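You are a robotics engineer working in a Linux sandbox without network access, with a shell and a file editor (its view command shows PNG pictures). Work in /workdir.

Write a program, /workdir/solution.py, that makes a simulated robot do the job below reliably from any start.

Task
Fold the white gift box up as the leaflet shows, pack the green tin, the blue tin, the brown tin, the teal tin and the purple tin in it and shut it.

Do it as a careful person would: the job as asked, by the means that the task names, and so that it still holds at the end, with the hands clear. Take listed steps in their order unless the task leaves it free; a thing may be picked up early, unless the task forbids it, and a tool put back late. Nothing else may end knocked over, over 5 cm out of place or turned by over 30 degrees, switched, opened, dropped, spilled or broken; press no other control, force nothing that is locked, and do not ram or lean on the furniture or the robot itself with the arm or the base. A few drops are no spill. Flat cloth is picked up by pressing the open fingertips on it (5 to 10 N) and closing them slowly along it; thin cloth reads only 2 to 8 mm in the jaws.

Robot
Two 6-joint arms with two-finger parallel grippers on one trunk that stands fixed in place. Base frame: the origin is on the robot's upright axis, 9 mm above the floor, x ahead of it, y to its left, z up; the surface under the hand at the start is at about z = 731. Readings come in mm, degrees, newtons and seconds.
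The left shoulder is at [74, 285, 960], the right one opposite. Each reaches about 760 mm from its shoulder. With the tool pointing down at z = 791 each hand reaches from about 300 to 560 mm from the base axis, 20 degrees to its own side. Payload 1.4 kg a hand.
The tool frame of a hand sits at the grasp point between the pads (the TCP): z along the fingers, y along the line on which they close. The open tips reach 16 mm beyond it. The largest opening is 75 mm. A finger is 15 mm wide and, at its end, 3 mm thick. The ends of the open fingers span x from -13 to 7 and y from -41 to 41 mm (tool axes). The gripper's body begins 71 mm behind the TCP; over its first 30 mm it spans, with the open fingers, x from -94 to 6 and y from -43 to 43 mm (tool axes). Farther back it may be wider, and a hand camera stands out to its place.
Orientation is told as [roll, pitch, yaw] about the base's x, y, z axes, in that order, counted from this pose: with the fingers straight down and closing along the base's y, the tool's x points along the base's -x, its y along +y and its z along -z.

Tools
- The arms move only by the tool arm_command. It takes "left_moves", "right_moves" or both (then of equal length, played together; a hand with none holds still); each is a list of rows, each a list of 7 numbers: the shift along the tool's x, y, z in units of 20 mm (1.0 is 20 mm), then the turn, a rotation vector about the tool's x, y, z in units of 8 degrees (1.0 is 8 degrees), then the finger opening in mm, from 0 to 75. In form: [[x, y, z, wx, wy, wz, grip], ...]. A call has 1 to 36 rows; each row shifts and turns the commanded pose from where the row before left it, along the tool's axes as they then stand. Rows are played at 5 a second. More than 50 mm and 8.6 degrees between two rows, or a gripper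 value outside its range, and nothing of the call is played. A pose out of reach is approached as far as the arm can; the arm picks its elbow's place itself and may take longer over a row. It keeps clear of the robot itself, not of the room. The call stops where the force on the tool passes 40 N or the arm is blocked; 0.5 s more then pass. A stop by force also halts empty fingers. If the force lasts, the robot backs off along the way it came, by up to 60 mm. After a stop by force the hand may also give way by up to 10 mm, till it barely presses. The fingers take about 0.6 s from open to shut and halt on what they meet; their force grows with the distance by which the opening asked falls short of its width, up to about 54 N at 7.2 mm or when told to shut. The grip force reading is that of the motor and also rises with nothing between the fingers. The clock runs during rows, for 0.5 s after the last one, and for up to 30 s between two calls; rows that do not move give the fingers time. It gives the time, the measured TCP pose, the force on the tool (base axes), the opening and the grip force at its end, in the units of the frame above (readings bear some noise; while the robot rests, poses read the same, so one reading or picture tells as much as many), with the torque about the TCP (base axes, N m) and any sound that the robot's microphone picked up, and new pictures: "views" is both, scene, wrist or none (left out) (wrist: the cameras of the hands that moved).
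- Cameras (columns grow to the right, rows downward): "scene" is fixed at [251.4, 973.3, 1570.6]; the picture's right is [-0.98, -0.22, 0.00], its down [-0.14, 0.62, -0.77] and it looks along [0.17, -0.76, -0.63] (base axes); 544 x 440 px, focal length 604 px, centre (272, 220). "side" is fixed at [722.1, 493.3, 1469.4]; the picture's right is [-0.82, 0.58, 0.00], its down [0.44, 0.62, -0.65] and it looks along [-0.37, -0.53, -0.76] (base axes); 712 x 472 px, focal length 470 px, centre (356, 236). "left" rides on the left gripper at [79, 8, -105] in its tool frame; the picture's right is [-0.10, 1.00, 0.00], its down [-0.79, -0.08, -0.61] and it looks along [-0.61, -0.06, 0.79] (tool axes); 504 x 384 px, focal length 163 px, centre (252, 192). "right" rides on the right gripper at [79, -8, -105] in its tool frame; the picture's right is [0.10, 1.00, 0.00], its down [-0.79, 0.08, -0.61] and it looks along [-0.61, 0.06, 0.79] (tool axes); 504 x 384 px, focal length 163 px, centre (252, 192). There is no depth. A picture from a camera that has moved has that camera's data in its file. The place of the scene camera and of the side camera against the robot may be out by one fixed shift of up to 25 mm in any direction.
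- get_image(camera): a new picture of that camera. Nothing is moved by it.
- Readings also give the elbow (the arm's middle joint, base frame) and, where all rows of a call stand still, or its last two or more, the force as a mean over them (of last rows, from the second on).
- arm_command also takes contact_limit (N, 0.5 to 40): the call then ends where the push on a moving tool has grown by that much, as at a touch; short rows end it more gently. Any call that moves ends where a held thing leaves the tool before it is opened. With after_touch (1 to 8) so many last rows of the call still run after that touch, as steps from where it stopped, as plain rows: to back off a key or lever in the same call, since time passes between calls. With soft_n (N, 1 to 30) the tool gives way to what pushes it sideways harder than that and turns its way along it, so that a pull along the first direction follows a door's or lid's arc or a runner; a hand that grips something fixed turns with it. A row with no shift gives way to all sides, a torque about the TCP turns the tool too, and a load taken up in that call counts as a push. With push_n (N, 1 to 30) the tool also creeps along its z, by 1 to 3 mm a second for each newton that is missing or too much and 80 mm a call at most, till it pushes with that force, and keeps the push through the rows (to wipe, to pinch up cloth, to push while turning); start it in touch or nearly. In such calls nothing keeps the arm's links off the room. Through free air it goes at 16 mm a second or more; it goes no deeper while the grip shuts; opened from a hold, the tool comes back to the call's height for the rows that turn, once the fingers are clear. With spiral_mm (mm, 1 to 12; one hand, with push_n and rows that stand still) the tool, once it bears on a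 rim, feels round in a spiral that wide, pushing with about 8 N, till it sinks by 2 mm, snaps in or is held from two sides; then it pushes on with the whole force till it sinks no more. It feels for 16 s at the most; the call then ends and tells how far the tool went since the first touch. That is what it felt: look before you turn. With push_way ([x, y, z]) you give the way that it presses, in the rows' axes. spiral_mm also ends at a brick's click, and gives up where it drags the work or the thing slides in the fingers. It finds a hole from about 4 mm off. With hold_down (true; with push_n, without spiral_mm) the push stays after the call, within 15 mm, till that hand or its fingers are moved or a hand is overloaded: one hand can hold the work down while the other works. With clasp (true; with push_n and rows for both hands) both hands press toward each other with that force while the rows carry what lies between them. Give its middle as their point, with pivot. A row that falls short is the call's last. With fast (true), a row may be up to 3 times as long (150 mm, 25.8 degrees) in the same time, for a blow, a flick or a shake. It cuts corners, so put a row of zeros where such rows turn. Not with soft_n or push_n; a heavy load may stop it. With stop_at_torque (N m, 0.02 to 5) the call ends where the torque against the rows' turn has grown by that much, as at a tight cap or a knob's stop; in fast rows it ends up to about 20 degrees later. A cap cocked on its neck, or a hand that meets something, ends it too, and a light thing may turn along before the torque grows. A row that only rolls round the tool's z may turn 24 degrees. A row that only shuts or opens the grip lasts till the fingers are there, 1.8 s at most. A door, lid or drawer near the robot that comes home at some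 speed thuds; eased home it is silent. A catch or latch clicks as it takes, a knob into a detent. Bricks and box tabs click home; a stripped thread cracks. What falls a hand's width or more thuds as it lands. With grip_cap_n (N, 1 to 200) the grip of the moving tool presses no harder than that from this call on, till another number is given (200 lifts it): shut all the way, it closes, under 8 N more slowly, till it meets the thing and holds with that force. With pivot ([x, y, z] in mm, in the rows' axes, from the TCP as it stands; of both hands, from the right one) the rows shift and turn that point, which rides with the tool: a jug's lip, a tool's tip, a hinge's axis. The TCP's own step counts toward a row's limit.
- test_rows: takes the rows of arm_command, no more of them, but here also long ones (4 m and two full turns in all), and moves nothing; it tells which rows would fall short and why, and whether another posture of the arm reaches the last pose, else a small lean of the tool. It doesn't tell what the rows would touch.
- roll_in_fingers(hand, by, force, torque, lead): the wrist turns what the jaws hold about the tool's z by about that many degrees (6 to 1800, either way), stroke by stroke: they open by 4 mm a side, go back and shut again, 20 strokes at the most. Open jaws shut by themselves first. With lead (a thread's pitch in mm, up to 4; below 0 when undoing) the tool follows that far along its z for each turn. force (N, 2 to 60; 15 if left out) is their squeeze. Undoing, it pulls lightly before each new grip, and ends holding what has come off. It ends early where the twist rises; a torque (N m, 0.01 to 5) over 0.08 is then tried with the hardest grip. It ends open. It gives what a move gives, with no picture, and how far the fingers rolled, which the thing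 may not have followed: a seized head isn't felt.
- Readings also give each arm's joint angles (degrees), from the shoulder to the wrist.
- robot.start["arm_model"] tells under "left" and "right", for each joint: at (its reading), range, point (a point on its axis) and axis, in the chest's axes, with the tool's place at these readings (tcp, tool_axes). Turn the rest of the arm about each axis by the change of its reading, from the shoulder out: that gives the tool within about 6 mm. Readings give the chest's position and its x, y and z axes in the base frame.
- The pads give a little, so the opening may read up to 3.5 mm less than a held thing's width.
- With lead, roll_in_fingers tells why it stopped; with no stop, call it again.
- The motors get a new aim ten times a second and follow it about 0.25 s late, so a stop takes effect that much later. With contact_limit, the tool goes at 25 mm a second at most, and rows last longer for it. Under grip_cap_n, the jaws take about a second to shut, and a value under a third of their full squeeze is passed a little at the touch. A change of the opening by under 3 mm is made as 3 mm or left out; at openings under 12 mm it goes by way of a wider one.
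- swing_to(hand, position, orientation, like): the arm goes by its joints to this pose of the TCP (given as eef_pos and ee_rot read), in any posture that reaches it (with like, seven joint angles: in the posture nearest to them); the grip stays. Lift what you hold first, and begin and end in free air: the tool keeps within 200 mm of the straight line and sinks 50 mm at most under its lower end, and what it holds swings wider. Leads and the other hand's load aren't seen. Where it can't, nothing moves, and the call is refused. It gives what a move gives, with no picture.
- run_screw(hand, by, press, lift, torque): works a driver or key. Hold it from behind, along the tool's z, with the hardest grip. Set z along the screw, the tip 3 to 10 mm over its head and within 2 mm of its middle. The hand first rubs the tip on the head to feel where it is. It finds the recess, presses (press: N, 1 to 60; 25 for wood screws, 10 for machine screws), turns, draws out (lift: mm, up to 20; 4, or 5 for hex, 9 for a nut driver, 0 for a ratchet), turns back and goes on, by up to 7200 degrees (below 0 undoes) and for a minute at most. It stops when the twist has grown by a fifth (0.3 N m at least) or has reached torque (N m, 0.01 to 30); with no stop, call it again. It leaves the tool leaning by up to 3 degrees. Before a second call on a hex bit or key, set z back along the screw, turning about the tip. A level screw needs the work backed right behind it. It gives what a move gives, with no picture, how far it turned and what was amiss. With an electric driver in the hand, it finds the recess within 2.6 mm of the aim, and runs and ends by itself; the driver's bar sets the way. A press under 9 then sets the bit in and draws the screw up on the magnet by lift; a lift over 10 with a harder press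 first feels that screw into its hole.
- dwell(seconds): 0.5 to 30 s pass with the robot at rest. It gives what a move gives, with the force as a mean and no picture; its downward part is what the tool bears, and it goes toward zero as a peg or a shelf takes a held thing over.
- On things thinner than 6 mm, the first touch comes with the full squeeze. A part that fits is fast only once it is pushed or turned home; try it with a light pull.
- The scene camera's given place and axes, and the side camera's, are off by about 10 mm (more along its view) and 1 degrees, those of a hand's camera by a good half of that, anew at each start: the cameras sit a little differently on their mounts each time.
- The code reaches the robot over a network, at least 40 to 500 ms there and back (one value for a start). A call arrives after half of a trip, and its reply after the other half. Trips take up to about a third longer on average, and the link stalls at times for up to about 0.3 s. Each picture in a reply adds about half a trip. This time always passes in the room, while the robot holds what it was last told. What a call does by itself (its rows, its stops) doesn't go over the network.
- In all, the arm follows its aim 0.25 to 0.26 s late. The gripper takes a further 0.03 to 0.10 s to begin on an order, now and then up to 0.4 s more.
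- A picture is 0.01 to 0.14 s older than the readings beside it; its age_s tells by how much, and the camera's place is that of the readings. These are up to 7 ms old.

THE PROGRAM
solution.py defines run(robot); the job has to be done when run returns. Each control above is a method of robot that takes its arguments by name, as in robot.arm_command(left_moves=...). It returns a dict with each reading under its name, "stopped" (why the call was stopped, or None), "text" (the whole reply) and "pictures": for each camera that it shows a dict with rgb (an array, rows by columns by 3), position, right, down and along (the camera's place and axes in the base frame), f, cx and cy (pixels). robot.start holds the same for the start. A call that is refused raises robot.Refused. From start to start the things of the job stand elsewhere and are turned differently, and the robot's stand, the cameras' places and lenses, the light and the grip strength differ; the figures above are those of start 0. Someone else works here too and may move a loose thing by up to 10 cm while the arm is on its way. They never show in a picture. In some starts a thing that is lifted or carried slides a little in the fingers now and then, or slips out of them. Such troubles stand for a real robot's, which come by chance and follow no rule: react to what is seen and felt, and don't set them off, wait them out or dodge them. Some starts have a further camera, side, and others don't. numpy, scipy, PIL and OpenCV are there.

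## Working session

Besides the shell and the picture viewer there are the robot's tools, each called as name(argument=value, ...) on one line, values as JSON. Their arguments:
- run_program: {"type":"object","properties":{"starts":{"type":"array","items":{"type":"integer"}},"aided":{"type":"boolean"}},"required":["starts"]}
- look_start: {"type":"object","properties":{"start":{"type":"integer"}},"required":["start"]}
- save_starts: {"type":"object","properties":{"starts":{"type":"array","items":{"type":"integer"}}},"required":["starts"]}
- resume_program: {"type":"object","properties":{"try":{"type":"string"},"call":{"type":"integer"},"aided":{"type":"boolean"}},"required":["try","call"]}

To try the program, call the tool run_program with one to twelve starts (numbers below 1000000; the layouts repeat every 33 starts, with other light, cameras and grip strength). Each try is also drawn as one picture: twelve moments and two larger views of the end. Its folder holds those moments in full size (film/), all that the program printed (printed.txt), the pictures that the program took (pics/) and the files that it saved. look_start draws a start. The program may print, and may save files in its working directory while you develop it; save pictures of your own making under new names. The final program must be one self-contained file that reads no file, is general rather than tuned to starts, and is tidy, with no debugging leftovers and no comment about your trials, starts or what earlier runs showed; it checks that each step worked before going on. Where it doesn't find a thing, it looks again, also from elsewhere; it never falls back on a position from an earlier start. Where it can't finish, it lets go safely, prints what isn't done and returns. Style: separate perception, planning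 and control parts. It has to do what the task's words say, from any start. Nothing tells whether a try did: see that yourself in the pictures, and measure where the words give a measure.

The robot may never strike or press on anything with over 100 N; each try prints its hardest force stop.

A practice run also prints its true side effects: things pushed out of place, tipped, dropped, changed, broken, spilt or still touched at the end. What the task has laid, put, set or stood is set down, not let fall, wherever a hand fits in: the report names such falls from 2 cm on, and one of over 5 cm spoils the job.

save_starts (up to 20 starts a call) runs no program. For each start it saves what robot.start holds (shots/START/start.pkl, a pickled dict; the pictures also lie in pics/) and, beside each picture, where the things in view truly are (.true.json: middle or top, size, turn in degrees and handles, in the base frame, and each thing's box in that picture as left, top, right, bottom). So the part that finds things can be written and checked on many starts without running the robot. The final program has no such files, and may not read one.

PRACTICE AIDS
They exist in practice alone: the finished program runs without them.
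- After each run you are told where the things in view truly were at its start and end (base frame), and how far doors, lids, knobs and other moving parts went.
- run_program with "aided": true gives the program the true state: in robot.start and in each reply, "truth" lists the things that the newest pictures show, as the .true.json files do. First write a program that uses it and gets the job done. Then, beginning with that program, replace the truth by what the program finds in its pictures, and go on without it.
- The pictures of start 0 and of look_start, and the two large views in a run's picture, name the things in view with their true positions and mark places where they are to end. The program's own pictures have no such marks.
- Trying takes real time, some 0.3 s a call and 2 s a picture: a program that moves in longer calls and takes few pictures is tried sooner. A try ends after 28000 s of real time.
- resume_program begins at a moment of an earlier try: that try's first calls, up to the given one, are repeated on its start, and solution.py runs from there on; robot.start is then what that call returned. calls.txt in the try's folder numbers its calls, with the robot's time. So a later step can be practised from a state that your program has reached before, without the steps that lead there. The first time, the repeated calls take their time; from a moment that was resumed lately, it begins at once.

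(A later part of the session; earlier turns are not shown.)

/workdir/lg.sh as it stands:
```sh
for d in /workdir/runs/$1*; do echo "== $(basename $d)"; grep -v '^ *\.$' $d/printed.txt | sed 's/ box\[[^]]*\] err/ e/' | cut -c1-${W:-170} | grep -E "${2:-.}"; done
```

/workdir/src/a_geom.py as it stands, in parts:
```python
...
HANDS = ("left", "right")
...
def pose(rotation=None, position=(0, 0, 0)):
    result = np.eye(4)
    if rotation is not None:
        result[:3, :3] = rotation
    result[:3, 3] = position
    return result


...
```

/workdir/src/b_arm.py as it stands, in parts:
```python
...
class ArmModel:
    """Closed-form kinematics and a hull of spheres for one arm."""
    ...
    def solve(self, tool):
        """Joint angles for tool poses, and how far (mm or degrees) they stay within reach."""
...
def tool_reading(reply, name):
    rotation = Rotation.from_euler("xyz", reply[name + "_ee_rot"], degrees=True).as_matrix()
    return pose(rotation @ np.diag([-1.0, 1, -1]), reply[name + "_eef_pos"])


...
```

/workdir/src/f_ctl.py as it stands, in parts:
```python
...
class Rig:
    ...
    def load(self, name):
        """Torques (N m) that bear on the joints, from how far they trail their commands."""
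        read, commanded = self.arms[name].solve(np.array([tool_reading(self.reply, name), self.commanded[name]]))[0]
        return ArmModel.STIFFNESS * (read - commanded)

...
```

```bash
cd /workdir && ./lg.sh 095 | head -130
```

```text
== 095_start1
11 rolling the front wall over #373
    l[-94 60](-90,15,1) #376 
       387 [-165 49] [-110 99] F[0 2 -2] front=24 front ear-=82 rim=72 side-=89 front ear+=81 side+=75 back ear-=83 back ear+=83
       389 [-166 11] [-111 61] F[1 2 -2]
       391 [-165 10] [-110 60] F[0 2 -2]
       393 [-164 10] [-109 60] F[0 2 -2]
       395 [-164 10] [-108 59] F[0 1 -1]
       397 [-142 13] [-87 62] F[0 1 -1]
       399 [-130 13] [-74 62] F[-0 2 -1] front=25
       401 [-121 25] [-66 75] F[0 3 -0] front=46 front ear-=86
       403 [-104 35] [-49 85] F[-0 6 -1] front=79 front ear-=89 rim=68 front ear+=95
       405 [-97 35] [-41 86] F[-1 8 -1] front=91 rim=63 front ear+=110
       408 [-95 36] [-55 73] F[-1 7 -0]
       410 [-95 17] [-53 52] F[-0 3 -7] front=84 rim=84 inner=4 front ear+=112 side+=84
       412 [-95 8] [-53 43] F[-1 1 -7] front=82 rim=94 inner=7 side+=91
       415 [-95 16] [-56 41] F[1 5 -16] rim=92 inner=13
       417 [-96 25] [-59 41] F[2 5 -21] rim=88 inner=19 front ear+=110
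       419 [-94 28] [-62 38] F[2 3 -18] front=88 rim=44 inner=75
     miss [ -0.6  -5.4 -17.5]
    r[-20 -164](-0,10,0) #385 
rolling the front wall over: something is in the way
  check #435 e[-10 7 -1 1] side+=79/78 side-=82/82 front ear+=79/82 front ear-=83/82 front=50/51 rim=66/60 inner=39/46
    l[95 60](-90,30,-1) #438 
       449 [-155 55] [-100 105] F[2 2 -3] front=50 front ear-=82 rim=60 inner=46 side-=82 front ear+=86 side+=89 back=2 lid=-2
       451 [-157 25] [-101 75] F[2 3 -3]
       453 [-153 24] [-98 74] F[2 2 -3]
       455 [-153 24] [-98 74] F[2 2 -3]
       457 [-153 25] [-98 75] F[2 2 -3]
       459 [-133 27] [-77 77] F[2 2 -3]
       461 [-116 29] [-60 79] F[1 2 -1] front=59
       463 [-103 34] [-47 84] F[0 5 0] front=84 front ear-=99 rim=54 inner=44 front ear+=89
       465 [-100 34] [-44 84] F[3 12 -4] front=91 front ear-=96 rim=52
       467 [-100 34] [-44 84] F[3 12 -4]
       470 [-98 34] [-57 70] F[1 9 -1] front ear+=94
       472 [-99 1] [-57 35] F[1 3 -6] front=79 front ear-=88 rim=62 inner=58 side-=88 front ear+=89
       474 [-99 1] [-57 35] F[2 3 -7]
       477 [-96 2] [-56 24] F[2 2 -10] front=82 inner=69 side-=89
       479 [-94 2] [-63 13] F[1 1 -9] front=86 rim=74 inner=73
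       481 [-96 1] [-71 6] F[1 -0 -6] front=88 rim=82 inner=76
     miss [18.3 -0.1 12.2]
       483 [-96 3] [-85 3] F[2 -2 2] front=90 rim=70 inner=107
       485 [-96 3] [-86 3] F[2 -0 -4]
       487 [-93 3] [-83 4] F[1 -0 -14]
   !! 490 ['stopped in row 1 (right hand): the held thing left the tool; the commanded pose is now the measured one']
       490 [-96 3] [-87 3] F[0 0 0] rim=79 inner=102
       492 [-95 3] [-86 3] F[1 -0 -5]
       494 [-96 3] [-88 3] F[2 0 -3]
   !! 496 ['heard: click, click']
       496 [-105 4] [-86 3] F[1 -0 -3] rim=81 inner=98
       498 [-120 5] [-76 3] F[0 0 -0]
       500 [-121 27] [-61 26] F[-0 -0 1]
       502 [-122 80] [-62 79] F[-0 -0 1]
       504 [-121 100] [-61 99] F[0 0 0]
    r[50 -153](-0,32,0) #447 
  check #516 e[-10 7 -2 1] side+=89/89 side-=87/88 front ear+=80/90 front ear-=82/90 front=90/89 rim=81/81 inner=98/98
END 223s cpu 14s calls 516 views 12 every row is in reach
```

```bash
cd /workdir && sed -n 90,300p src/e_plan.py; sed -n '1,25p;74,240p' src/e_tsteps.py
```

```text
    chord, offsets = line[-1] - line[0], line - line[0]
    strays = np.linalg.norm(offsets - np.clip(offsets @ chord / (chord @ chord + 1e-9), 0, 1)[:, None] * chord, axis=1)
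    split = strays.argmax() if strays.max() > tolerance else len(line) // 2
    if strays.max() <= tolerance and np.linalg.norm(chord[:3]) < 80:
        return [0, len(line) - 1]
    return corners_of(line[:split + 1], tolerance)[:-1] + [split + k for k in corners_of(line[split:], tolerance)]


def attitudes(facings, pitches, rolls=(0,), cost=lambda facing, pitch, roll: (pitch / 80) ** 2 + (roll / 60) ** 2):
    grid = [(facing, pitch, roll) for facing in facings for pitch in pitches for roll in rolls]
    turns = Rotation.from_euler("ZXY", [(facing, roll, -pitch) for facing, pitch, roll in grid], degrees=True)
    return turns.as_matrix() @ np.diag([-1.0, 1, -1]), np.array([cost(*angles) for angles in grid])


def block_distance(points, low, high):
    return np.linalg.norm(np.maximum(0, np.maximum(low - points, points - high)), axis=-1)


def sphere_gaps(centres, radii, others):
    """Least gap between each set of spheres and the other spheres (x, y, z, radius)."""
    if not len(others):
        return np.full(centres.shape[:-2], 1e3)
    squares = (centres ** 2).sum(-1)[..., None] - 2 * centres @ others[:, :3].T + (others[:, :3] ** 2).sum(1)
    return (np.sqrt(np.maximum(squares, 0)) - radii[:, None] - others[:, 3]).min((-1, -2))


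class Planner:
    """Picks hand attitudes and ways that stay in reach and clear of the robot, the room and the box."""

    TRUNK = [(vec(-160, -450, 800), vec(160, 450, 850)), (vec(-80, -25, 0), vec(-15, 25, 1500)),
             (vec(0, 245, 850), vec(120, 355, 1005)), (vec(0, -355, 850), vec(120, -245, 1005))]
    ARMS_APART, MOST_GIVE = 12, 21
    TRAVEL_ROOM = {"reach": 0, "box": 26, "bench": 26, "trunk": 6, "tins": 22, "things": 16, "other arm": 10}

    def __init__(self, scene, without=(), box=None, angles=None):
        self.estimator, self.arms, self.bench, self.setbacks = scene.estimator, scene.estimator.arms, scene.bench, scene.setbacks
        self.tins = tin_spheres(scene.tins(without))
        self.box = self.estimator.box() if box is None else box
        self.angles = self.estimator.angles() if angles is None else angles

    def commands(self, hand, tools, mark=None):
        """The poses that have to be commanded, which are what the robot checks against itself."""
        arm, joints = self.arms[hand], self.estimator.readings_for(hand, tools)
        if mark:
            joints = joints + arm.give(joints, self.box[:3, :3] @ mark.force, self.box[:3, :3] @ mark.torque)
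        return arm.chain(joints)[0]

    def spheres(self, hand, commands, tools):
        """The room that an arm takes up, where it is commanded to be and where it is."""
        (commanded, actual), radii = self.arms[hand].hull(np.array([commands, tools]), OPEN)
        centres = np.concatenate([commanded, actual], -2)
        return np.concatenate([centres, np.r_[radii, radii - 8][:, None] + 0 * centres[..., :1]], -1)

    def clearances(self, hand, tools, gap, mark=None, touching=(), others=()):
        """How far (mm) tool poses stay from each kind of hindrance."""
        arm, commands = self.arms[hand], self.commands(hand, tools, mark)
        centres, radii = arm.hull(tools, gap)
        depth = arm.hand_hull(gap)[:, 2]
        count, bulky = len(depth), depth < (-35 if touching else 50)
        frames, to_box = panel_frames({**self.angles, **(mark.angles if mark else {})}), np.full(len(tools), 1e3)
        for name, panel in PANELS.items():
            local = apply(inverse(self.box @ (mark.carry if mark else np.eye(4)) @ frames[name]), centres)
            gaps = block_distance(local, panel.outline.min(0), panel.outline.max(0)) - np.minimum(radii, 42) - CARD / 2
            if name in touching:
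                gaps[:, np.flatnonzero(~bulky)] = 1e3
            to_box = np.minimum(to_box, gaps.min(1))
        checked = arm.hull(commands, OPEN)[0]
        own = np.linalg.norm(checked[:, :count, None] - checked[:, None, -4:], axis=-1) - radii[:count, None] - radii[-4:]
        trunk = [(block_distance(checked, *block) - radii)[:, :count + 3].min(1) for block in self.TRUNK]
        pressing = mark is not None and mark.force[2] < 0 and mark.point[2] < 10
        (joints, margins), readings = arm.solve(np.array([tools, commands])), self.estimator.readings_for(hand, tools)
        return {"edge": self.bench.inset(tools[:, :3] @ (*TIPS, 1)) - 8 + 1e3 * (not pressing),
                "reach": np.minimum(margins.min(0) - 2, 4 * (self.MOST_GIVE - np.abs(joints[1] - readings).max(-1))),
                "box": to_box,
                "bench": (centres[..., 2] - radii)[:, np.flatnonzero(bulky)].min(1) - self.box[2, 3] - 2,
                "trunk": np.min(trunk + [own.min((1, 2))], 0) - 12,
                "tins": sphere_gaps(centres[:, :count], radii[:count], self.tins) - 2,
                "things": (self.bench.room(centres) - np.minimum(radii, 42)).min(1) - 2,
                "other arm": sphere_gaps(checked, radii, others) - self.ARMS_APART}

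    @staticmethod
    def strain(clearances):
        """A cost that grows as clearances shrink, and steeply where they are used up."""
        scales = {"edge": 5, "reach": 6, "box": 4, "bench": 4, "trunk": 10, "tins": 6, "things": 8, "other arm": 14}
        return sum(np.exp(-np.maximum(gap, 0) / scales[kind]) + np.maximum(-gap, 0) for kind, gap in clearances.items())

    def misgivings(self, hand, tools):
        """A cost for strokes that begin much like one that has gone wrong."""
        return sum(1.5 * np.exp(-(((tools - tool)[:, :3] / (0.5, 0.5, 0.5, 60)) ** 2).sum((1, 2)))
                   for name, tool in self.setbacks if name == hand)

    def rank(self, options, hands=HANDS, others=None, keep=40):
        """The best choices of option, hand and attitude, cheapest first."""
        choices = []
        for option, hand in product(options, hands):
            tools = np.array([self.box @ mark.tools(option.attitudes) for mark in option.keys])
            alive, least = np.flatnonzero(self.arms[hand].solve(tools)[1].min(0) > 2), {}
            for mark, at_mark in zip(option.keys, tools):
                if len(alive):
                    here = self.clearances(hand, at_mark[alive], mark.gap, mark, option.touching,
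                                           (others or {}).get(hand, ()))
                    fair = np.min(list(here.values()), 0) > -6
                    least = {kind: np.minimum(gap, least.get(kind, gap))[fair] for kind, gap in here.items()}
                    alive = alive[fair]
            if len(alive):
                total = option.costs[alive] + self.strain(least) + self.misgivings(hand, tools[0, alive])
                choices += [SimpleNamespace(hand=hand, attitude=option.attitudes[alive[k]], cost=total[k],
                                            hover=option.hover, marks=option.marks, keys=option.keys,
                                            tools=tools[:, alive[k]],
                                            least={kind: gap[k] for kind, gap in least.items()},  # DEV
                                            **option.details) for k in np.argsort(total)[:keep]]
        return sorted(choices, key=lambda choice: choice.cost)

    def best(self, options, hands=HANDS, others=None):
        choices = self.rank(options, hands, others, keep=1)
        if not choices:
            raise OutOfReach("no hand can get there")
        return choices[0]

    def best_alone(self, options):
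        choice = self.best(options)
        return choice, None, choice.cost

    def best_pair(self, options, helpers, mismatch=lambda choice, helper: 0.0):
        """The cheapest pair of a stroke and a helping pose of the other hand that keep clear of each other;
        gives the two and their cost."""
        choices, helping, best = self.rank(options, keep=6), self.rank(helpers), (None, None, 14)
        for hand, other in (HANDS, HANDS[::-1]):
            mates = [helper for helper in helping if helper.hand == other][:400]
            if not mates:
                continue
            tools = np.array([mate.tools[-1] for mate in mates])
            hulls = self.spheres(other, self.commands(other, tools, mates[0].marks[-1]), tools)
            for choice in [choice for choice in choices if choice.hand == hand][:40]:
                total = choice.cost + np.array([mate.cost + mismatch(choice, mate) for mate in mates])
                alive, gaps = np.arange(len(mates)), np.full(len(mates), 1e3)
                for tool, mark in zip(choice.tools[::-1], choice.keys[::-1]):
                    alive = alive[(total + self.strain({"other arm": gaps}))[alive] < best[2] - 0.03]
                    if len(alive):
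                        spheres = np.column_stack(self.arms[hand].hull(self.commands(hand, tool, mark), OPEN))
                        gaps[alive] = np.minimum(gaps[alive], sphere_gaps(hulls[alive, :, :3], hulls[0, :, 3], spheres)
                                                 - self.ARMS_APART)
                total += self.strain({"other arm": gaps})
                if len(alive) and total[alive].min() < best[2]:
                    index = alive[total[alive].argmin()]
                    choice.least["other arm"] = gaps[index]  # DEV
                    best = (choice, mates[index], total[index])
        if best[0] is None:
            raise OutOfReach("the two hands can't get there together")
        return best

    def way(self, hand, start, goal, gap, others):
        """Tool poses along a clear way between two poses, straight in joint space between a few corners."""
        arm, random = self.arms[hand], np.random.default_rng(0)
        first, last = arm.solve(start)[0], arm.solve(goal)[0]

        def rate(corners):
            corners = [first, *corners, last]
            joints = np.vstack([np.linspace(a, b, int(np.abs((b - a) * (1, 1, 1, 0.6, 0.5, 0.3)).max() / 1.5) + 2)[1:]
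                                for a, b in zip(corners, corners[1:])])
            tools = arm.chain(joints)[0]
            gone = np.cumsum(np.linalg.norm(np.diff(np.vstack([first, joints]), axis=0), axis=1))
            share = np.minimum(1, np.minimum(gone, gone[-1] - gone) / 14)
            gaps = self.clearances(hand, tools, gap, others=others)
            nearer_end = (gone > gone[-1] / 2).astype(int)
            short = sum(np.maximum(0, room - (1 - share) * np.maximum(0, room + 2 - ends[kind][nearer_end]) - gaps[kind])
                        for kind, room in self.TRAVEL_ROOM.items())
            return short.max() + 0.1 * short.mean() + gone[-1] / 60, short.max(), corners[1:-1], tools

        def raised(tool, height):
            return np.clip(arm.solve(pose(None, (0, 0, height)) @ tool)[0], *inside)

        ends = self.clearances(hand, np.array([start, goal]), gap, others=others)
        if min(gaps[1] for gaps in ends.values()) < -12:
            raise Trouble(f"the {hand} hand has no room")
        inside = arm.limits[:, 0] + 6, arm.limits[:, 1] - 6
        best = rate([])
        if best[1] > 1:
            top = max(start[2, 3], goal[2, 3])
            best = min([best] + [rate([raised(start, level - start[2, 3]), raised(goal, level - goal[2, 3])])
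                                 for level in top + vec(0, 30, 70, 130)], key=lambda rated: rated[0])
        for attempt in range(400):
            if best[1] < 2 + attempt / 50:
                return best[3]
            corners = best[2] or [first + (last - first) * share for share in (0.3, 0.7)]
            size = random.choice([3, 8, 20]) * vec(1, 1, 1, 1.3, 1.3, 2)
            shared = random.normal(size=6) * size
            best = min(best, rate([np.clip(corner + shared * random.integers(2) + 0.5 * random.normal(size=6) * size,
                                           *inside) for corner in corners]), key=lambda rated: rated[0])
        raise Trouble(f"the {hand} hand has no clear way")


# The order of the folds, and where the box and the tins have to be for them.

class Step:
    """One fold: its strokes, the angles that it should leave and those that it must reach, the lists of angles to try
    when reading them, a place (x, y, yaw) of the box that suits the arms, and the steps that prepare for it."""

    def __init__(self, label, strokes, leaves, least, scans, suits, *needs):
        self.label, self.strokes, self.leaves, self.least = label, strokes, leaves, dict(zip(leaves, least))
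        self.scans, self.suits, self.needs, self.clicks = scans, suits, needs, 0

    def done(self, angles, clicks):
        return all(angles[name] >= angle for name, angle in self.least.items()) and clicks >= self.clicks


def scan(name, first, last, step=2):
    return [{name: angle} for angle in np.arange(first, last, step)]


def lid_scan(backs, lids):
    return [dict(back=back, lid=slope - back) for back in backs for slope in range(0, 185, 2)
            if lids[0] <= slope - back <= lids[1]]


def step_cost(planner, step):
    with suppress(OutOfReach):
        return plan_step(planner, step)[2]
    return 14.0


def box_body(edges, angles):
    """Points all over the box, in its own axes."""
    frames = panel_frames(angles)
    rims = [apply(frame, edges.points[edges.panel == index][::4]) for index, frame in enumerate(frames.values())]
    return np.vstack(rims + [apply(frames[name], PANELS[name].outline.mean(0) + square_grid(50, 50)) for name in ("floor", "lid")])


def placed(places, points):
    """Points of the box at each of several places (x, y, z, yaw)."""
    ahead, left = heading(places[:, 3:]), heading(places[:, 3:] + 90)
    return places[:, None, :3] + points[:, :1] * ahead + points[:, 1:2] * left + points[:, 2:] * EZ


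def better_place(scene, steps):
    """A place of the box where these steps can be made, above all the first. Gives its pose,
    the tins that are in the way, and the points that they have to keep clear of."""
    estimator, bench, colours = scene.estimator, scene.bench, list(scene.loose)
    here, angles = estimator.part("place"), estimator.angles()
    places = here + np.array(list(product(range(-180, 181, 20), range(-300, 301, 25), [0], range(-72, 73, 8))))
    unsuited = (((places[:, [0, 1, 3]] - steps[0].suits) / (60, 110, 17)) ** 2).sum(1)
    places, unsuited = places[unsuited < 9], unsuited[unsuited < 9]
    body = box_body(estimator.edges, angles)
    fingers = vec(0, -205 if angles["front"] < 45 else -135, 0) + np.outer((-45, 0, 45), EX)

    def gaps(at, points):
        points = placed(at, points)
        room = np.minimum(bench.room(points), block_distance(points, *Planner.TRUNK[0]) - 10).min(1)
        return np.column_stack([room] + [np.linalg.norm(points - scene.loose[colour], axis=-1).min(1) - TIN_RADIUS
                                         for colour in colours])

    shares = np.linspace(0, 1, 7)
    on_the_way = np.min([gaps(here + share * (places - here), body) for share in shares[1:]], 0)
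    blocked = on_the_way < np.minimum(10, gaps(here[None], body) - 3)
    blocked[:, 1:] |= gaps(places, fingers)[:, 1:] < 10
    on_bench = bench.inset(placed(places, square_grid(85, 85))).min(1) > 0
    effort = 0.8 * blocked[:, 1:].sum(1) + np.linalg.norm((places - here) / (300, 300, 1, 120), axis=1)
    order, best = np.where(on_bench & ~blocked[:, 0], unsuited + 1.5 * effort, np.inf), (np.inf, None)
    for tried in range(40):
        index = order.argmin()
        if np.isinf(order[index]) or best[0] < 0.8 + 0.2 * tried:
            break
        box, bent, total = pose(turn(EZ, places[index, 3]), places[index, :3]), angles, effort[index]
        moved = list(compress(colours, blocked[index, 1:]))
        for step, weight in zip(steps, [3] + [2 if len(steps) <= 4 else 0.5] * len(steps)):
            if total < best[0]:
                total += weight * max(0, step_cost(Planner(scene, moved, box, bent), step) - EASY)
                bent = {**bent, **step.leaves}
        if total < best[0]:
            with suppress(OutOfReach):
                total += max(0, box_move(Planner(scene, moved), box)[2] - EASY)
                best = min(best, (total, index))
        order += 2 * np.exp(-(((places - places[index]) / (30, 50, 1, 11)) ** 2).sum(1))
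        order[index] = np.inf
    if best[1] is None:
        raise OutOfReach("there is no better place for the box")
    goal = places[best[1]]
    swept = np.vstack([*placed(here + np.outer(shares, goal - here), body), *placed(goal[None], fingers)])
    return pose(turn(EZ, goal[3]), goal[:3]), list(compress(colours, blocked[best[1], 1:])), swept


def box_move(planner, goal):
    """The strokes of one hand, or of both, that bring the box to a pose, and their cost."""
    slide = inverse(planner.box) @ goal
    if planner.angles["front"] < 82:
        return planner.best_pair(*slide_blank(slide))
    return planner.best_alone(carry_tray(slide))


def tin_parking(scene, colour, swept, near):
    """A stroke that sets a tin down on a free spot near a point, clear of the swept points."""
    bench, planner = scene.bench, Planner(scene, [colour])
    spots = apply(bench.frame, square_grid(20, 600))
    spots = spots[(bench.inset(spots) > 40) & (bench.room(spots) > 42) & (spots[:, 0] > 220)]
    spots = spots[np.argsort(np.linalg.norm(spots - near, axis=1))]
    to_box = inverse(planner.box)
    for points, room in ((swept * (1, 1, 0), 60), (np.reshape(scene.tins(), (-1, 3)) * (1, 1, 0), 72)):
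        spots = spots[np.linalg.norm(spots[:, None] * (1, 1, 0) - points, axis=-1).min(1) > room]
    while len(spots):
        choices = planner.rank(carry_tin(*apply(to_box, [scene.loose[colour], spots[0]]), planner.angles["side+"] > 45), keep=1)
        if choices and choices[0].cost < FAIR:
            return choices[0]
        spots = spots[np.linalg.norm(spots - spots[0], axis=1) > 50]
    raise OutOfReach(f"there is nowhere to put the {colour} tin")


def free_spots(packed):
    """The spots of the floor that are left, each shifted as little as the tins beside it call for."""
    spots = []
    for spot in TIN_SPOTS:
        near = spot + square_grid(2, 8)
        for taken in packed.values():
            near = near[np.linalg.norm(near - taken, axis=1) > 2 * TIN_RADIUS + 7]
        if len(near):
            spots.append(near[np.linalg.norm(near - spot, axis=1).argmin()])
    return spots


def tin_drag(scene, colour):
    """A stroke that draws a tin toward the robot over bare bench or, within the box, onto a free spot."""
    planner, start, options = Planner(scene, [colour]), scene.loose[colour], []
    inside = apply(inverse(planner.box), start)
    if np.abs(inside).max() < HALF_WIDTH:
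        return planner.best([option for spot in free_spots(scene.packed)
                             for option in drag_tin(inside, (spot - inside) * (1, 1, 0), np.linalg.norm(spot - inside) / 30)])
    hindrances = np.vstack([planner.tins, np.c_[apply(planner.box, square_grid(48, 96)), np.full(25, 15)]])
    for direction, length in product(range(105, 256, 15), (40, 80, 130)):
        shift = length * heading(direction)
        way = start + np.outer(np.linspace(0, 1, 9), shift)
        room = np.minimum(scene.bench.room(way), sphere_gaps(way[:, None], vec(0), hindrances))
        if room.min() > min(TIN_RADIUS + 8, room[0] - 3) and scene.bench.inset(way[-1]) > 40:
            gain = np.subtract(*[min(np.linalg.norm((end - arm.base)[:2]) for arm in planner.arms.values())
                                 for end in way[[0, -1]]])
            options += drag_tin(inside, shift @ planner.box[:3, :3], (130 - gain) / 60 + np.exp((TIN_RADIUS - room[-1]) / 25))
    return planner.best(options)


def tin_packing(scene, colour):
    """A stroke that sets a tin on a free spot of the floor or, where none does, one that brings it within reach."""
    planner = Planner(scene, [colour])
    start = apply(inverse(planner.box), scene.loose[colour])
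    choices = planner.rank([option for spot in free_spots(scene.packed) for option in carry_tin(start, spot, True)], keep=1)
    choices = [choice for choice in choices if choice.cost < FAIR]
    if not choices:
        return tin_drag(scene, colour)
    return min(choices, key=lambda choice: choice.cost + (choice.goal[0] + choice.goal[1] / 2) / 150)


def lookouts(planner, target, spots):
    """Options that put the fingertips on one of these spots (base axes, the first preferred)
    with a point in clear view of the hand's camera."""
    options, to_box = [], inverse(planner.box)
    for spot in spots:
        sight = target - spot
        facing, pitch = azimuth(sight), np.clip(azimuth((120 - sight[2], np.hypot(*sight[:2]) + 80)) - 25, 0, 30)
        poses = attitudes(facing * vec(1, 0.7, 0.3), pitch * vec(1, 0.5, 0),
                          cost=lambda f, p, _: abs(f - facing) / 80 + (pitch - p) / 40)
        options.append(Option([Mark(apply(to_box, spot), TIPS, OPEN, swing=to_box[:3, :3])], poses, (),
                              np.linalg.norm(spot - spots[0]) / 150))
    return options


def resting_place(planner, hand, eyes, others):
    """Where a hand waits: aside, with the box in view, and hiding little of it from the fixed cameras."""
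    side = 1 if hand == "left" else -1
    spots = [vec(x, side * y + 20, planner.box[2, 3] + height) for height in (240, 330)
             for x, y in [*product((330, 270, 390), (390, 460, 310)), (200, 560), (130, 580)]]
    corners = np.vstack([apply(planner.box @ frame, PANELS[name].outline) for name, frame in panel_frames(planner.angles).items()])

    def cost(choice):
        centres, radii = planner.arms[hand].hull(choice.tools[-1], OPEN)
        return choice.cost + 12 * np.mean([behind_spheres(unit(corners - eye), centres - eye, radii) for eye in eyes])

    choices = planner.rank(lookouts(planner, apply(planner.box, (0, 15 + 75 * side, 0)), spots), [hand], others, keep=2)
    if not choices:
        raise Trouble(f"the {hand} hand has nowhere to wait")
    return min(choices, key=cost)


EASY, FAIR = 2.2, 3.2
```

```bash
cd /workdir && cat src/b_arm.py; ./lg.sh 081_start17 | tail -12
```

```text
# ---------------------------------------------------------------------------
# Robot model
# ---------------------------------------------------------------------------

FINGER_END = 17.7
TIPS = (-1, 0, FINGER_END)
OPEN = 75.0


def other_hand(hand):
    return HANDS[hand == "left"]


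def finger_spot(side, gap, x=0.0, z=FINGER_END):
    """A point on the pad of the finger on the tool's +y (1) or -y (-1) side."""
    return vec(x, side * gap / 2, z)


class ArmModel:
    """Closed-form kinematics and a hull of spheres for one arm."""

    JOINTS = [0, 1, 3, 4, 5, 6]
    STIFFNESS = np.radians([80, 80, 80, 10, 10, 10])
    FLEX = vec(0.18, 0.035, 0.06, 0.35, 0.45, 0.4)
    FRICTION = vec(0.15, 0.36, 0.24, 0.22, 0.2, 0.16)
    FINGER_HULL = np.array([
        (1, 1, 10, 5), (0, 2, 1, 7), (-1, 3, -12, 8), (-15, 3, -12, 7), (-1, 6, -27, 9),
        (-16, 6, -27, 9), (-30, 5, -27, 8), (-3, 9, -44, 12), (-24, 9, -44, 12), (-46, 8, -44, 11),
        (-4, 11, -60, 14), (-30, 11, -60, 14), (-55, 11, -58, 13), (-76, 10, -58, 18)], float)
    BODY_HULL = np.array(
        [(x, y, -76, 19) for x in (-12, -45, -78) for y in (-30, 0, 30)]
        + [(-44, 0, z, 32) for z in (-100, -125, -150, -175)] + [(-82, 0, -98, 18)], float)

    def __init__(self, name, start):
        model = start["arm_model"][name]
        at = np.array(model["at"])[self.JOINTS]
        points = np.array(model["point"])[self.JOINTS] + start["chest position"]
        axes = np.array(model["axis"])[self.JOINTS]
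        tool = pose(Rotation.from_matrix(np.array(model["tool_axes"]).T).as_matrix(),
                    np.add(model["tcp"], start["chest position"]))
        self.limits = np.array(model["range"])[self.JOINTS]
        self.mirror = np.sign(axes[0, 2])
        self.base = vec(*points[0, :2], points[1, 2])
        out = heading(self.mirror * at[0])
        forearm = points[3] - points[2]
        wrist = points[5] + axes[5] * ((points[4] - points[5]) @ axes[5])
        self.shoulder = (points[1] - self.base) @ out
        self.upper = np.linalg.norm(points[2] - points[1])
        self.fore = np.linalg.norm(forearm)
        self.crank = at[1] + at[2] - np.degrees(np.arctan2(forearm @ out, forearm[2]))
        self.link = np.linalg.norm(wrist - points[3])
        self.wrist = apply(inverse(tool), wrist)
        self.camera = inverse(tool_reading(start, name)) @ camera_pose(start["pictures"][name])

    @staticmethod
    def _pitched(out, degrees):
        a = np.radians(degrees)[..., None]
        return np.sin(a) * out + np.cos(a) * EZ

    def _plane(self, q1):
        a = np.radians(self.mirror * q1)
        return (np.stack([np.cos(a), np.sin(a), 0 * a], -1), np.stack([-np.sin(a), np.cos(a), 0 * a], -1))

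    def chain(self, q):
        """Tool pose, and a point on and the direction of each joint's axis."""
        q = np.asarray(q, float)
        out, across = self._plane(q[..., 0])
        pitch = q[..., 1:4].sum(-1)
        shoulder = self.base + self.shoulder * out
        elbow = shoulder + self.upper * self._pitched(out, q[..., 1])
        knuckle = elbow + self.fore * self._pitched(out, q[..., 1] + q[..., 2] - self.crank)
        along, back = self._pitched(out, pitch), self._pitched(out, pitch + 90)
        wrist = knuckle + self.link * along
        swing = np.radians(self.mirror * (q[..., 4] - 90))[..., None]
        spin = np.radians(self.mirror * q[..., 5])[..., None]
        z = np.cos(swing) * along - np.sin(swing) * across
        x = np.cos(spin) * back + np.sin(spin) * np.cross(z, back)
        tool = np.zeros(q.shape[:-1] + (4, 4))
        tool[..., :3, :3] = np.stack([x, np.cross(z, x), z], -1)
        tool[..., :3, 3] = wrist - tool[..., :3, :3] @ self.wrist
        tool[..., 3, 3] = 1
        points = np.stack([self.base + 0 * out, shoulder, elbow, knuckle, wrist, wrist], -2)
        axes = np.stack([self.mirror * EZ + 0 * out, across, across, across, self.mirror * back, self.mirror * z], -2)
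        return tool, points, axes

    def solve(self, tool):
        """Joint angles for tool poses, and how far (mm or degrees) they stay within reach."""
        wrist = tool[..., :3, 3] + tool[..., :3, :3] @ self.wrist - self.base
        q1 = self.mirror * np.degrees(np.arctan2(wrist[..., 1], wrist[..., 0]))
        out, across = self._plane(q1)
        x, z = tool[..., :3, 0], tool[..., :3, 2]
        q5 = 90 - self.mirror * np.degrees(np.arcsin(np.clip((z * across).sum(-1), -1, 1)))
        pitch = np.degrees(np.arctan2((z * out).sum(-1), z[..., 2])) % 360
        back = self._pitched(out, pitch + 90)
        q6 = self.mirror * np.degrees(np.arctan2((x * np.cross(z, back)).sum(-1), (x * back).sum(-1)))
        knuckle = wrist - self.link * self._pitched(out, pitch) - self.shoulder * out
        span = np.linalg.norm(knuckle, axis=-1)
        bend = np.arccos(np.clip((span ** 2 - self.upper ** 2 - self.fore ** 2) / (2 * self.upper * self.fore), -1, 1))
        q2 = np.degrees(np.arctan2((knuckle * out).sum(-1), knuckle[..., 2])
                        - np.arctan2(self.fore * np.sin(bend), self.upper + self.fore * np.cos(bend)))
        q3 = np.degrees(bend) + self.crank
        q = np.stack([q1, q2, q3, pitch - q2 - q3, q5, q6], -1)
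        margin = np.minimum(q - self.limits[:, 0], self.limits[:, 1] - q).min(-1)
        return q, np.minimum(margin, self.upper + self.fore - span)

    def levers(self, q):
        """Joint torques (N m) for each newton and each N m that the fingertips exert."""
        tool, points, axes = self.chain(q)
        tips = tool[..., None, :3, 3] + FINGER_END * tool[..., None, :3, 2]
        return np.cross(axes, tips - points) / 1000, axes

    def give(self, q, force, torque):
        """How far (degrees) the joints give way when the fingertips exert a force and a torque."""
        per_force, per_torque = self.levers(q)
        return (per_force @ force + per_torque @ torque) * (1 / self.STIFFNESS + self.FLEX)

    def weight_torques(self, q):
        tool, points, axes = self.chain(q)
        _, shoulder, elbow, knuckle, wrist, _ = np.moveaxis(points, -2, 0)
        masses = [(2, 1.4, (shoulder + elbow) / 2), (3, 1.0, (elbow + knuckle) / 2),
                  (4, 0.5, wrist - 45 * axes[..., 4, :]), (5, 1.0, tool[..., :3, :] @ (-42, 0, -115, 1))]
        return sum(np.cross(centre[..., None, :] - points, axes)[..., 2] * mass * 0.00981 * (np.arange(6) < joints)
                   for joints, mass, centre in masses)

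    def hand_hull(self, gap):
        """Spheres (x, y, z, radius) in tool axes: fingers, body and camera."""
        finger = self.FINGER_HULL + (0, gap / 2, 0, 0)
        lens = self.camera[:3, 3] - 12 * self.camera[:3, 2]
        rod = [(x, lens[1] / 2, lens[2], 9) for x in np.arange(-5, lens[0] - 15, 17)]
        return np.vstack([finger, finger * (1, -1, 1, 1), self.BODY_HULL, rod, [(*lens, 19)]])

    def hull(self, tool, gap):
        """Centres and radii of spheres around the hand (first) and the arm."""
        hand = self.hand_hull(gap)
        _, points, axes = self.chain(self.solve(tool)[0])
        shoulder, elbow, knuckle, wrist = (points[..., i, :] for i in (1, 2, 3, 4))
        ahead = unit(knuckle - elbow)
        lift = np.cross(ahead, axes[..., 1, :])
        motor = -self.mirror * axes[..., 4, :]
        arm = [(wrist + 66 * motor, 41), ((wrist + knuckle) / 2 + 25 * motor, 38),
               (knuckle, 54), (elbow, 55), (elbow + 40 * lift + 31 * ahead, 82)]
        arm += [(knuckle + t * (elbow + 58 * lift - knuckle), max(34, 19 + 45 * t)) for t in np.arange(1, 6) / 6]
        arm += [(shoulder + t * (elbow - shoulder), 44) for t in (0.2, 0.4, 0.6, 0.8)]
        centres = np.einsum("...ij,kj->...ki", tool[..., :3, :3], hand[:, :3]) + tool[..., None, :3, 3]
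        return (np.concatenate([centres, np.stack([c for c, _ in arm], -2)], -2),
                np.r_[hand[:, 3], [r for _, r in arm]])


def tool_reading(reply, name):
    rotation = Rotation.from_euler("xyz", reply[name + "_ee_rot"], degrees=True).as_matrix()
    return pose(rotation @ np.diag([-1.0, 1, -1]), reply[name + "_eef_pos"])


def camera_pose(picture):
    axes = np.column_stack([picture["right"], picture["down"], picture["along"]])
    return pose(Rotation.from_matrix(axes).as_matrix(), picture["position"])

    l[0 60](40,-0,0) #289  0.8
    r[0 -201](-0,42,6) #296  -0.8
  check #318 e[7 3 -5 1] front=20/19
10 raising the front wall #318
    l[0 60](40,-0,0) #323  0.4
    r[-50 -203](-0,-0,25) #330  0.5
   !! 352 ["left OOR: row 17 (row 17: the arm can't take that pose from this posture; short by 11.0 mm and 1.0 degrees)"]
  check #358 e[5 4 -5 -0] front=51/55 rim=-1/23 inner=34/2
11 rolling the front wall over #358
rolling the front wall over: left hand would fall short: row 26, 27, 28, 29, 30, 31, 32, 33, 34, 35, 36 (row 26: the arm can't take that pose from this posture; short by 
Not done from rolling the front wall over on: left hand would fall short: row 8, 9, 10, 11, 12, 13, 24, 25, 26, 27, 28, 29 (row 8: the arm can't take that pose from this 
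END 842s cpu 99s calls 360 views 89 left hand would fall short: row 8, 9, 10, 11, 12, 
```

```bash
cd /workdir && cat > /tmp/q.py <<'EOF'
import pickle,numpy as np
np.set_printoptions(suppress=True,precision=1,linewidth=200)
C=pickle.load(open('runs/081_start17/calls.pkl','rb'))
st=pickle.load(open('runs/081_start17/views.pkl','rb'))[0]
print(np.array(st['arm_model']['left']['range']).T)
for n,k,kw,r in C:
    if n>=344 and k!='get_image':
        print(n,k,{a:len(b) for a,b in kw.items() if 'moves' in a},r['left_eef_pos'],r['left_ee_rot'],r['left_joint angles'])
        if n==352: print(r['text'][:1500])
EOF
python3 /tmp/q.py; grep -l "can't take that pose" runs/0[5-9]*/printed.txt; grep -l "would meet" runs/0[5-9]*/printed.txt
```

```text
[[-148.  -88.    0.    2.  -88.    2. -118.]
 [ 173.  118.    0.  175.   88.  178.  118.]]
345 arm_command {'right_moves': 16, 'left_moves': 16} [402.8, 70.0, 764.4] [1.2, -0.1, 41.1] [28.4, 48.0, 0.0, 87.4, 45.8, 90.5, 69.4]
348 arm_command {'right_moves': 17} [402.7, 70.0, 764.4] [1.2, -0.1, 41.1] [28.4, 48.0, 0.0, 87.4, 45.8, 90.5, 69.4]
350 arm_command {'left_moves': 9} [403.8, 67.1, 841.0] [0.8, 0.3, 41.2] [28.4, 40.8, 0.0, 81.2, 58.9, 90.0, 69.6]
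352 arm_command {'left_moves': 36} [513.5, 25.1, 1084.4] [-31.2, -12.1, 43.4] [26.7, 46.4, 0.0, 20.1, 80.3, 89.6, 66.9]
time_s: 779.6
left_eef_pos: [513.5, 25.1, 1084.4]
left_ee_rot: [-31.2, -12.1, 43.4]
left_contact_force: [-1.8, 1.6, -2.1]
left_wrist_torque: [-0.01, -0.04, 0.0]
left_finger_gap: 74.8
left_grip_force: 0.1
left_joint angles: [26.7, 46.4, 0.0, 20.1, 80.3, 89.6, 66.9]
left_elbow: [248.9, 205.1, 1142.0]
left hand out of reach, approached as far as the arm can: row 17 (row 17: the arm can't take that pose from this posture; short by 11.0 mm and 1.0 degrees)
right_eef_pos: [318.4, -373.4, 999.4]
right_ee_rot: [0.9, -23.1, 54.3]
right_contact_force: [-0.2, 0.8, -1.2]
right_wrist_torque: [0.0, 0.0, 0.0]
right_finger_gap: 75.0
right_grip_force: 0.0
right_joint angles: [-21.1, -3.0, 0.0, 102.3, 75.6, 67.4, -74.7]
right_elbow: [66.2, -302.0, 1224.1]
left joints allow a turn about the tool's z of: [0.0, 0.0]
chest position: [0.0, -0.0, 960.1]
chest axes: [[1.0, 0.0, 0.0], [0.0, 1.0, 0.0], [0.0, 0.0, 1.0]]
354 arm_command {'left_moves': 25} [172.7, 31.5, 989.6] [-27.9, -27.9, 16.9] [73.1, -22.0, 0.0, 126.0, 45.0, 114.4, 76.1]
runs/076_start5/printed.txt
runs/081_start17/printed.txt
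runs/054_start5/printed.txt
runs/069_start2/printed.txt
runs/071_start2/printed.txt
```

```bash
cd /workdir && cat > /tmp/q.py <<'EOF'
import pickle,numpy as np,glob
exec(''.join(open(f).read() for f in sorted(glob.glob('src/*.py'))))
np.set_printoptions(suppress=True,precision=1,linewidth=200)
for run in ('081_start17','076_start5','069_start2'):
  C=pickle.load(open(f'runs/{run}/calls.pkl','rb'))
  st=pickle.load(open(f'runs/{run}/views.pkl','rb'))[0]
  prev=None
  for n,k,kw,r in C:
    if k!='arm_command': continue
    for h in HANDS:
      if h+' hand out of reach' in r['text']:
        A=ArmModel(h,st)
        T=tool_reading(prev,h);print(run,n,r['stopped'],[l for l in r['text'].split('\n') if 'reach' in l],r['time_s']-prev['time_s'])
        for i,row in enumerate(kw[h+'_moves']):
            T=T@pose(Rotation.from_rotvec(np.array(row[3:6])*8,degrees=True).as_matrix(),np.array(row[:3])*20)
            if i%3==1 or i==len(kw[h+'_moves'])-1: print(i+1,T[:3,3],*A.solve(T))
        print(r[h+'_eef_pos'],A.crank)
    prev=r
EOF
python3 /tmp/q.py; grep -h "can't take\|would meet" runs/0[67]*/printed.txt | cut -c1-300
```

```text
081_start17 352 None ["left hand out of reach, approached as far as the arm can: row 17 (row 17: the arm can't take that pose from this posture; short by 11.0 mm and 1.0 degrees)"] 4.7000000000000455
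2 [417.1  60.1 850. ] [28.4 42.1 76.7 60.5 90.  69.6] 27.48772985324257
5 [455.   39.4 895.4] [28.4 44.  63.1 65.4 90.  69.6] 22.577933551586383
8 [483.5  23.9 944.6] [28.4 45.9 49.3 70.4 90.  69.6] 17.584773504267503
11 [502.1  13.7 995.6] [28.4 48.1 35.1 75.6 90.  69.6] 8.92835970081535
14 [ 511.2    8.8 1046. ] [28.4 52.7 16.  83.4 89.9 69.7] 0.09522375623612334
17 [ 519.    37.3 1088.9] [25.2 49.1 13.8 83.8 89.  64.5] -1.5067955561207782
20 [ 531.9   95.6 1085.9] [18.5 48.7 13.8 85.7 87.1 53.7] -1.4339194520629235
23 [ 537.7  154.7 1084.9] [11.9 48.1 13.8 87.6 85.2 42.9] -0.7476473866311153
26 [ 537.4  213.2 1084.7] [ 5.3 43.9 20.9 85.7 83.3 32.1] 1.0076313025722357
29 [ 530.3  270.5 1084.1] [-1.3 40.9 25.8 85.1 81.5 21.3] 2.860830841194229
32 [ 517.5  325.5 1084. ] [-7.9 37.7 30.9 84.3 79.6 10.5] 3.655694335060815
35 [ 499.4  377.8 1083.8] [-14.6  35.1  34.9  84.2  77.7  -0.3] 3.7819020286344056
36 [ 492.3  394.3 1083.9] [-16.8  34.1  36.6  83.9  77.   -3.9] 4.053049228348499
[513.5, 25.1, 1084.4] 13.754160456699509
069_start2 35 None ["left hand out of reach, approached as far as the arm can: row 3 (row 3: the arm would meet the robot's body; short by 7.0 mm and 1.0 degrees)"] 1.2000000000000028
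2 [239.9  97.  794.4] [ 60.4  17.5 132.7  22.6 101.7 -31.5] 42.34030605927444
5 [238.6  99.1 770.3] [ 60.4  22.1 133.9  17.4 101.7 -31.5] 41.1079292513607
8 [232.  101.9 755.7] [ 60.4  24.7 134.7  15.1 100.2 -31.2] 40.25701408584598
[241.2, 96.5, 794.8] 13.758695332327761
069_start2 44 None ["left hand out of reach, approached as far as the arm can: row 3 (row 3: the arm would meet the robot's body; short by 8.0 mm and 1.0 degrees)"] 1.2000000000000028
2 [241.9 104.6 795.2] [ 49.2   1.4 154.7  -4.4  83.1 -43.4] 20.261748487607093
5 [240.3 106.5 771.2] [ 49.2   8.3 156.3 -12.   83.1 -43.4] 18.69672045472788
8 [228.5 119.2 753.8] [ 49.2  11.9 157.4 -13.1  82.9 -43.1] 17.559400930197796
[242.9, 102.8, 794.9] 13.758695332327761
   !! 35 ["left OOR: row 3 (row 3: the arm would meet the robot's body; short by 7.0 mm and 1.0 degrees)"]
   !! 44 ["left OOR: row 3 (row 3: the arm would meet the robot's body; short by 8.0 mm and 1.0 degrees)"]
loosening side+: left hand would fall short: row 1 (row 1: the arm would meet the other arm; short by 4.0 mm and 1.0 degrees; no clear posture reaches the last pose from here; it does with the tool turned by [3.0, -12.0, 8.0] degrees about the base axes)
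packing the brown tin: right hand would fall short: row 27 (row 27: the arm can't take that pose from this posture; short by 10.0 mm and 1.0 degrees; another posture of the arm reaches the last pose)
```

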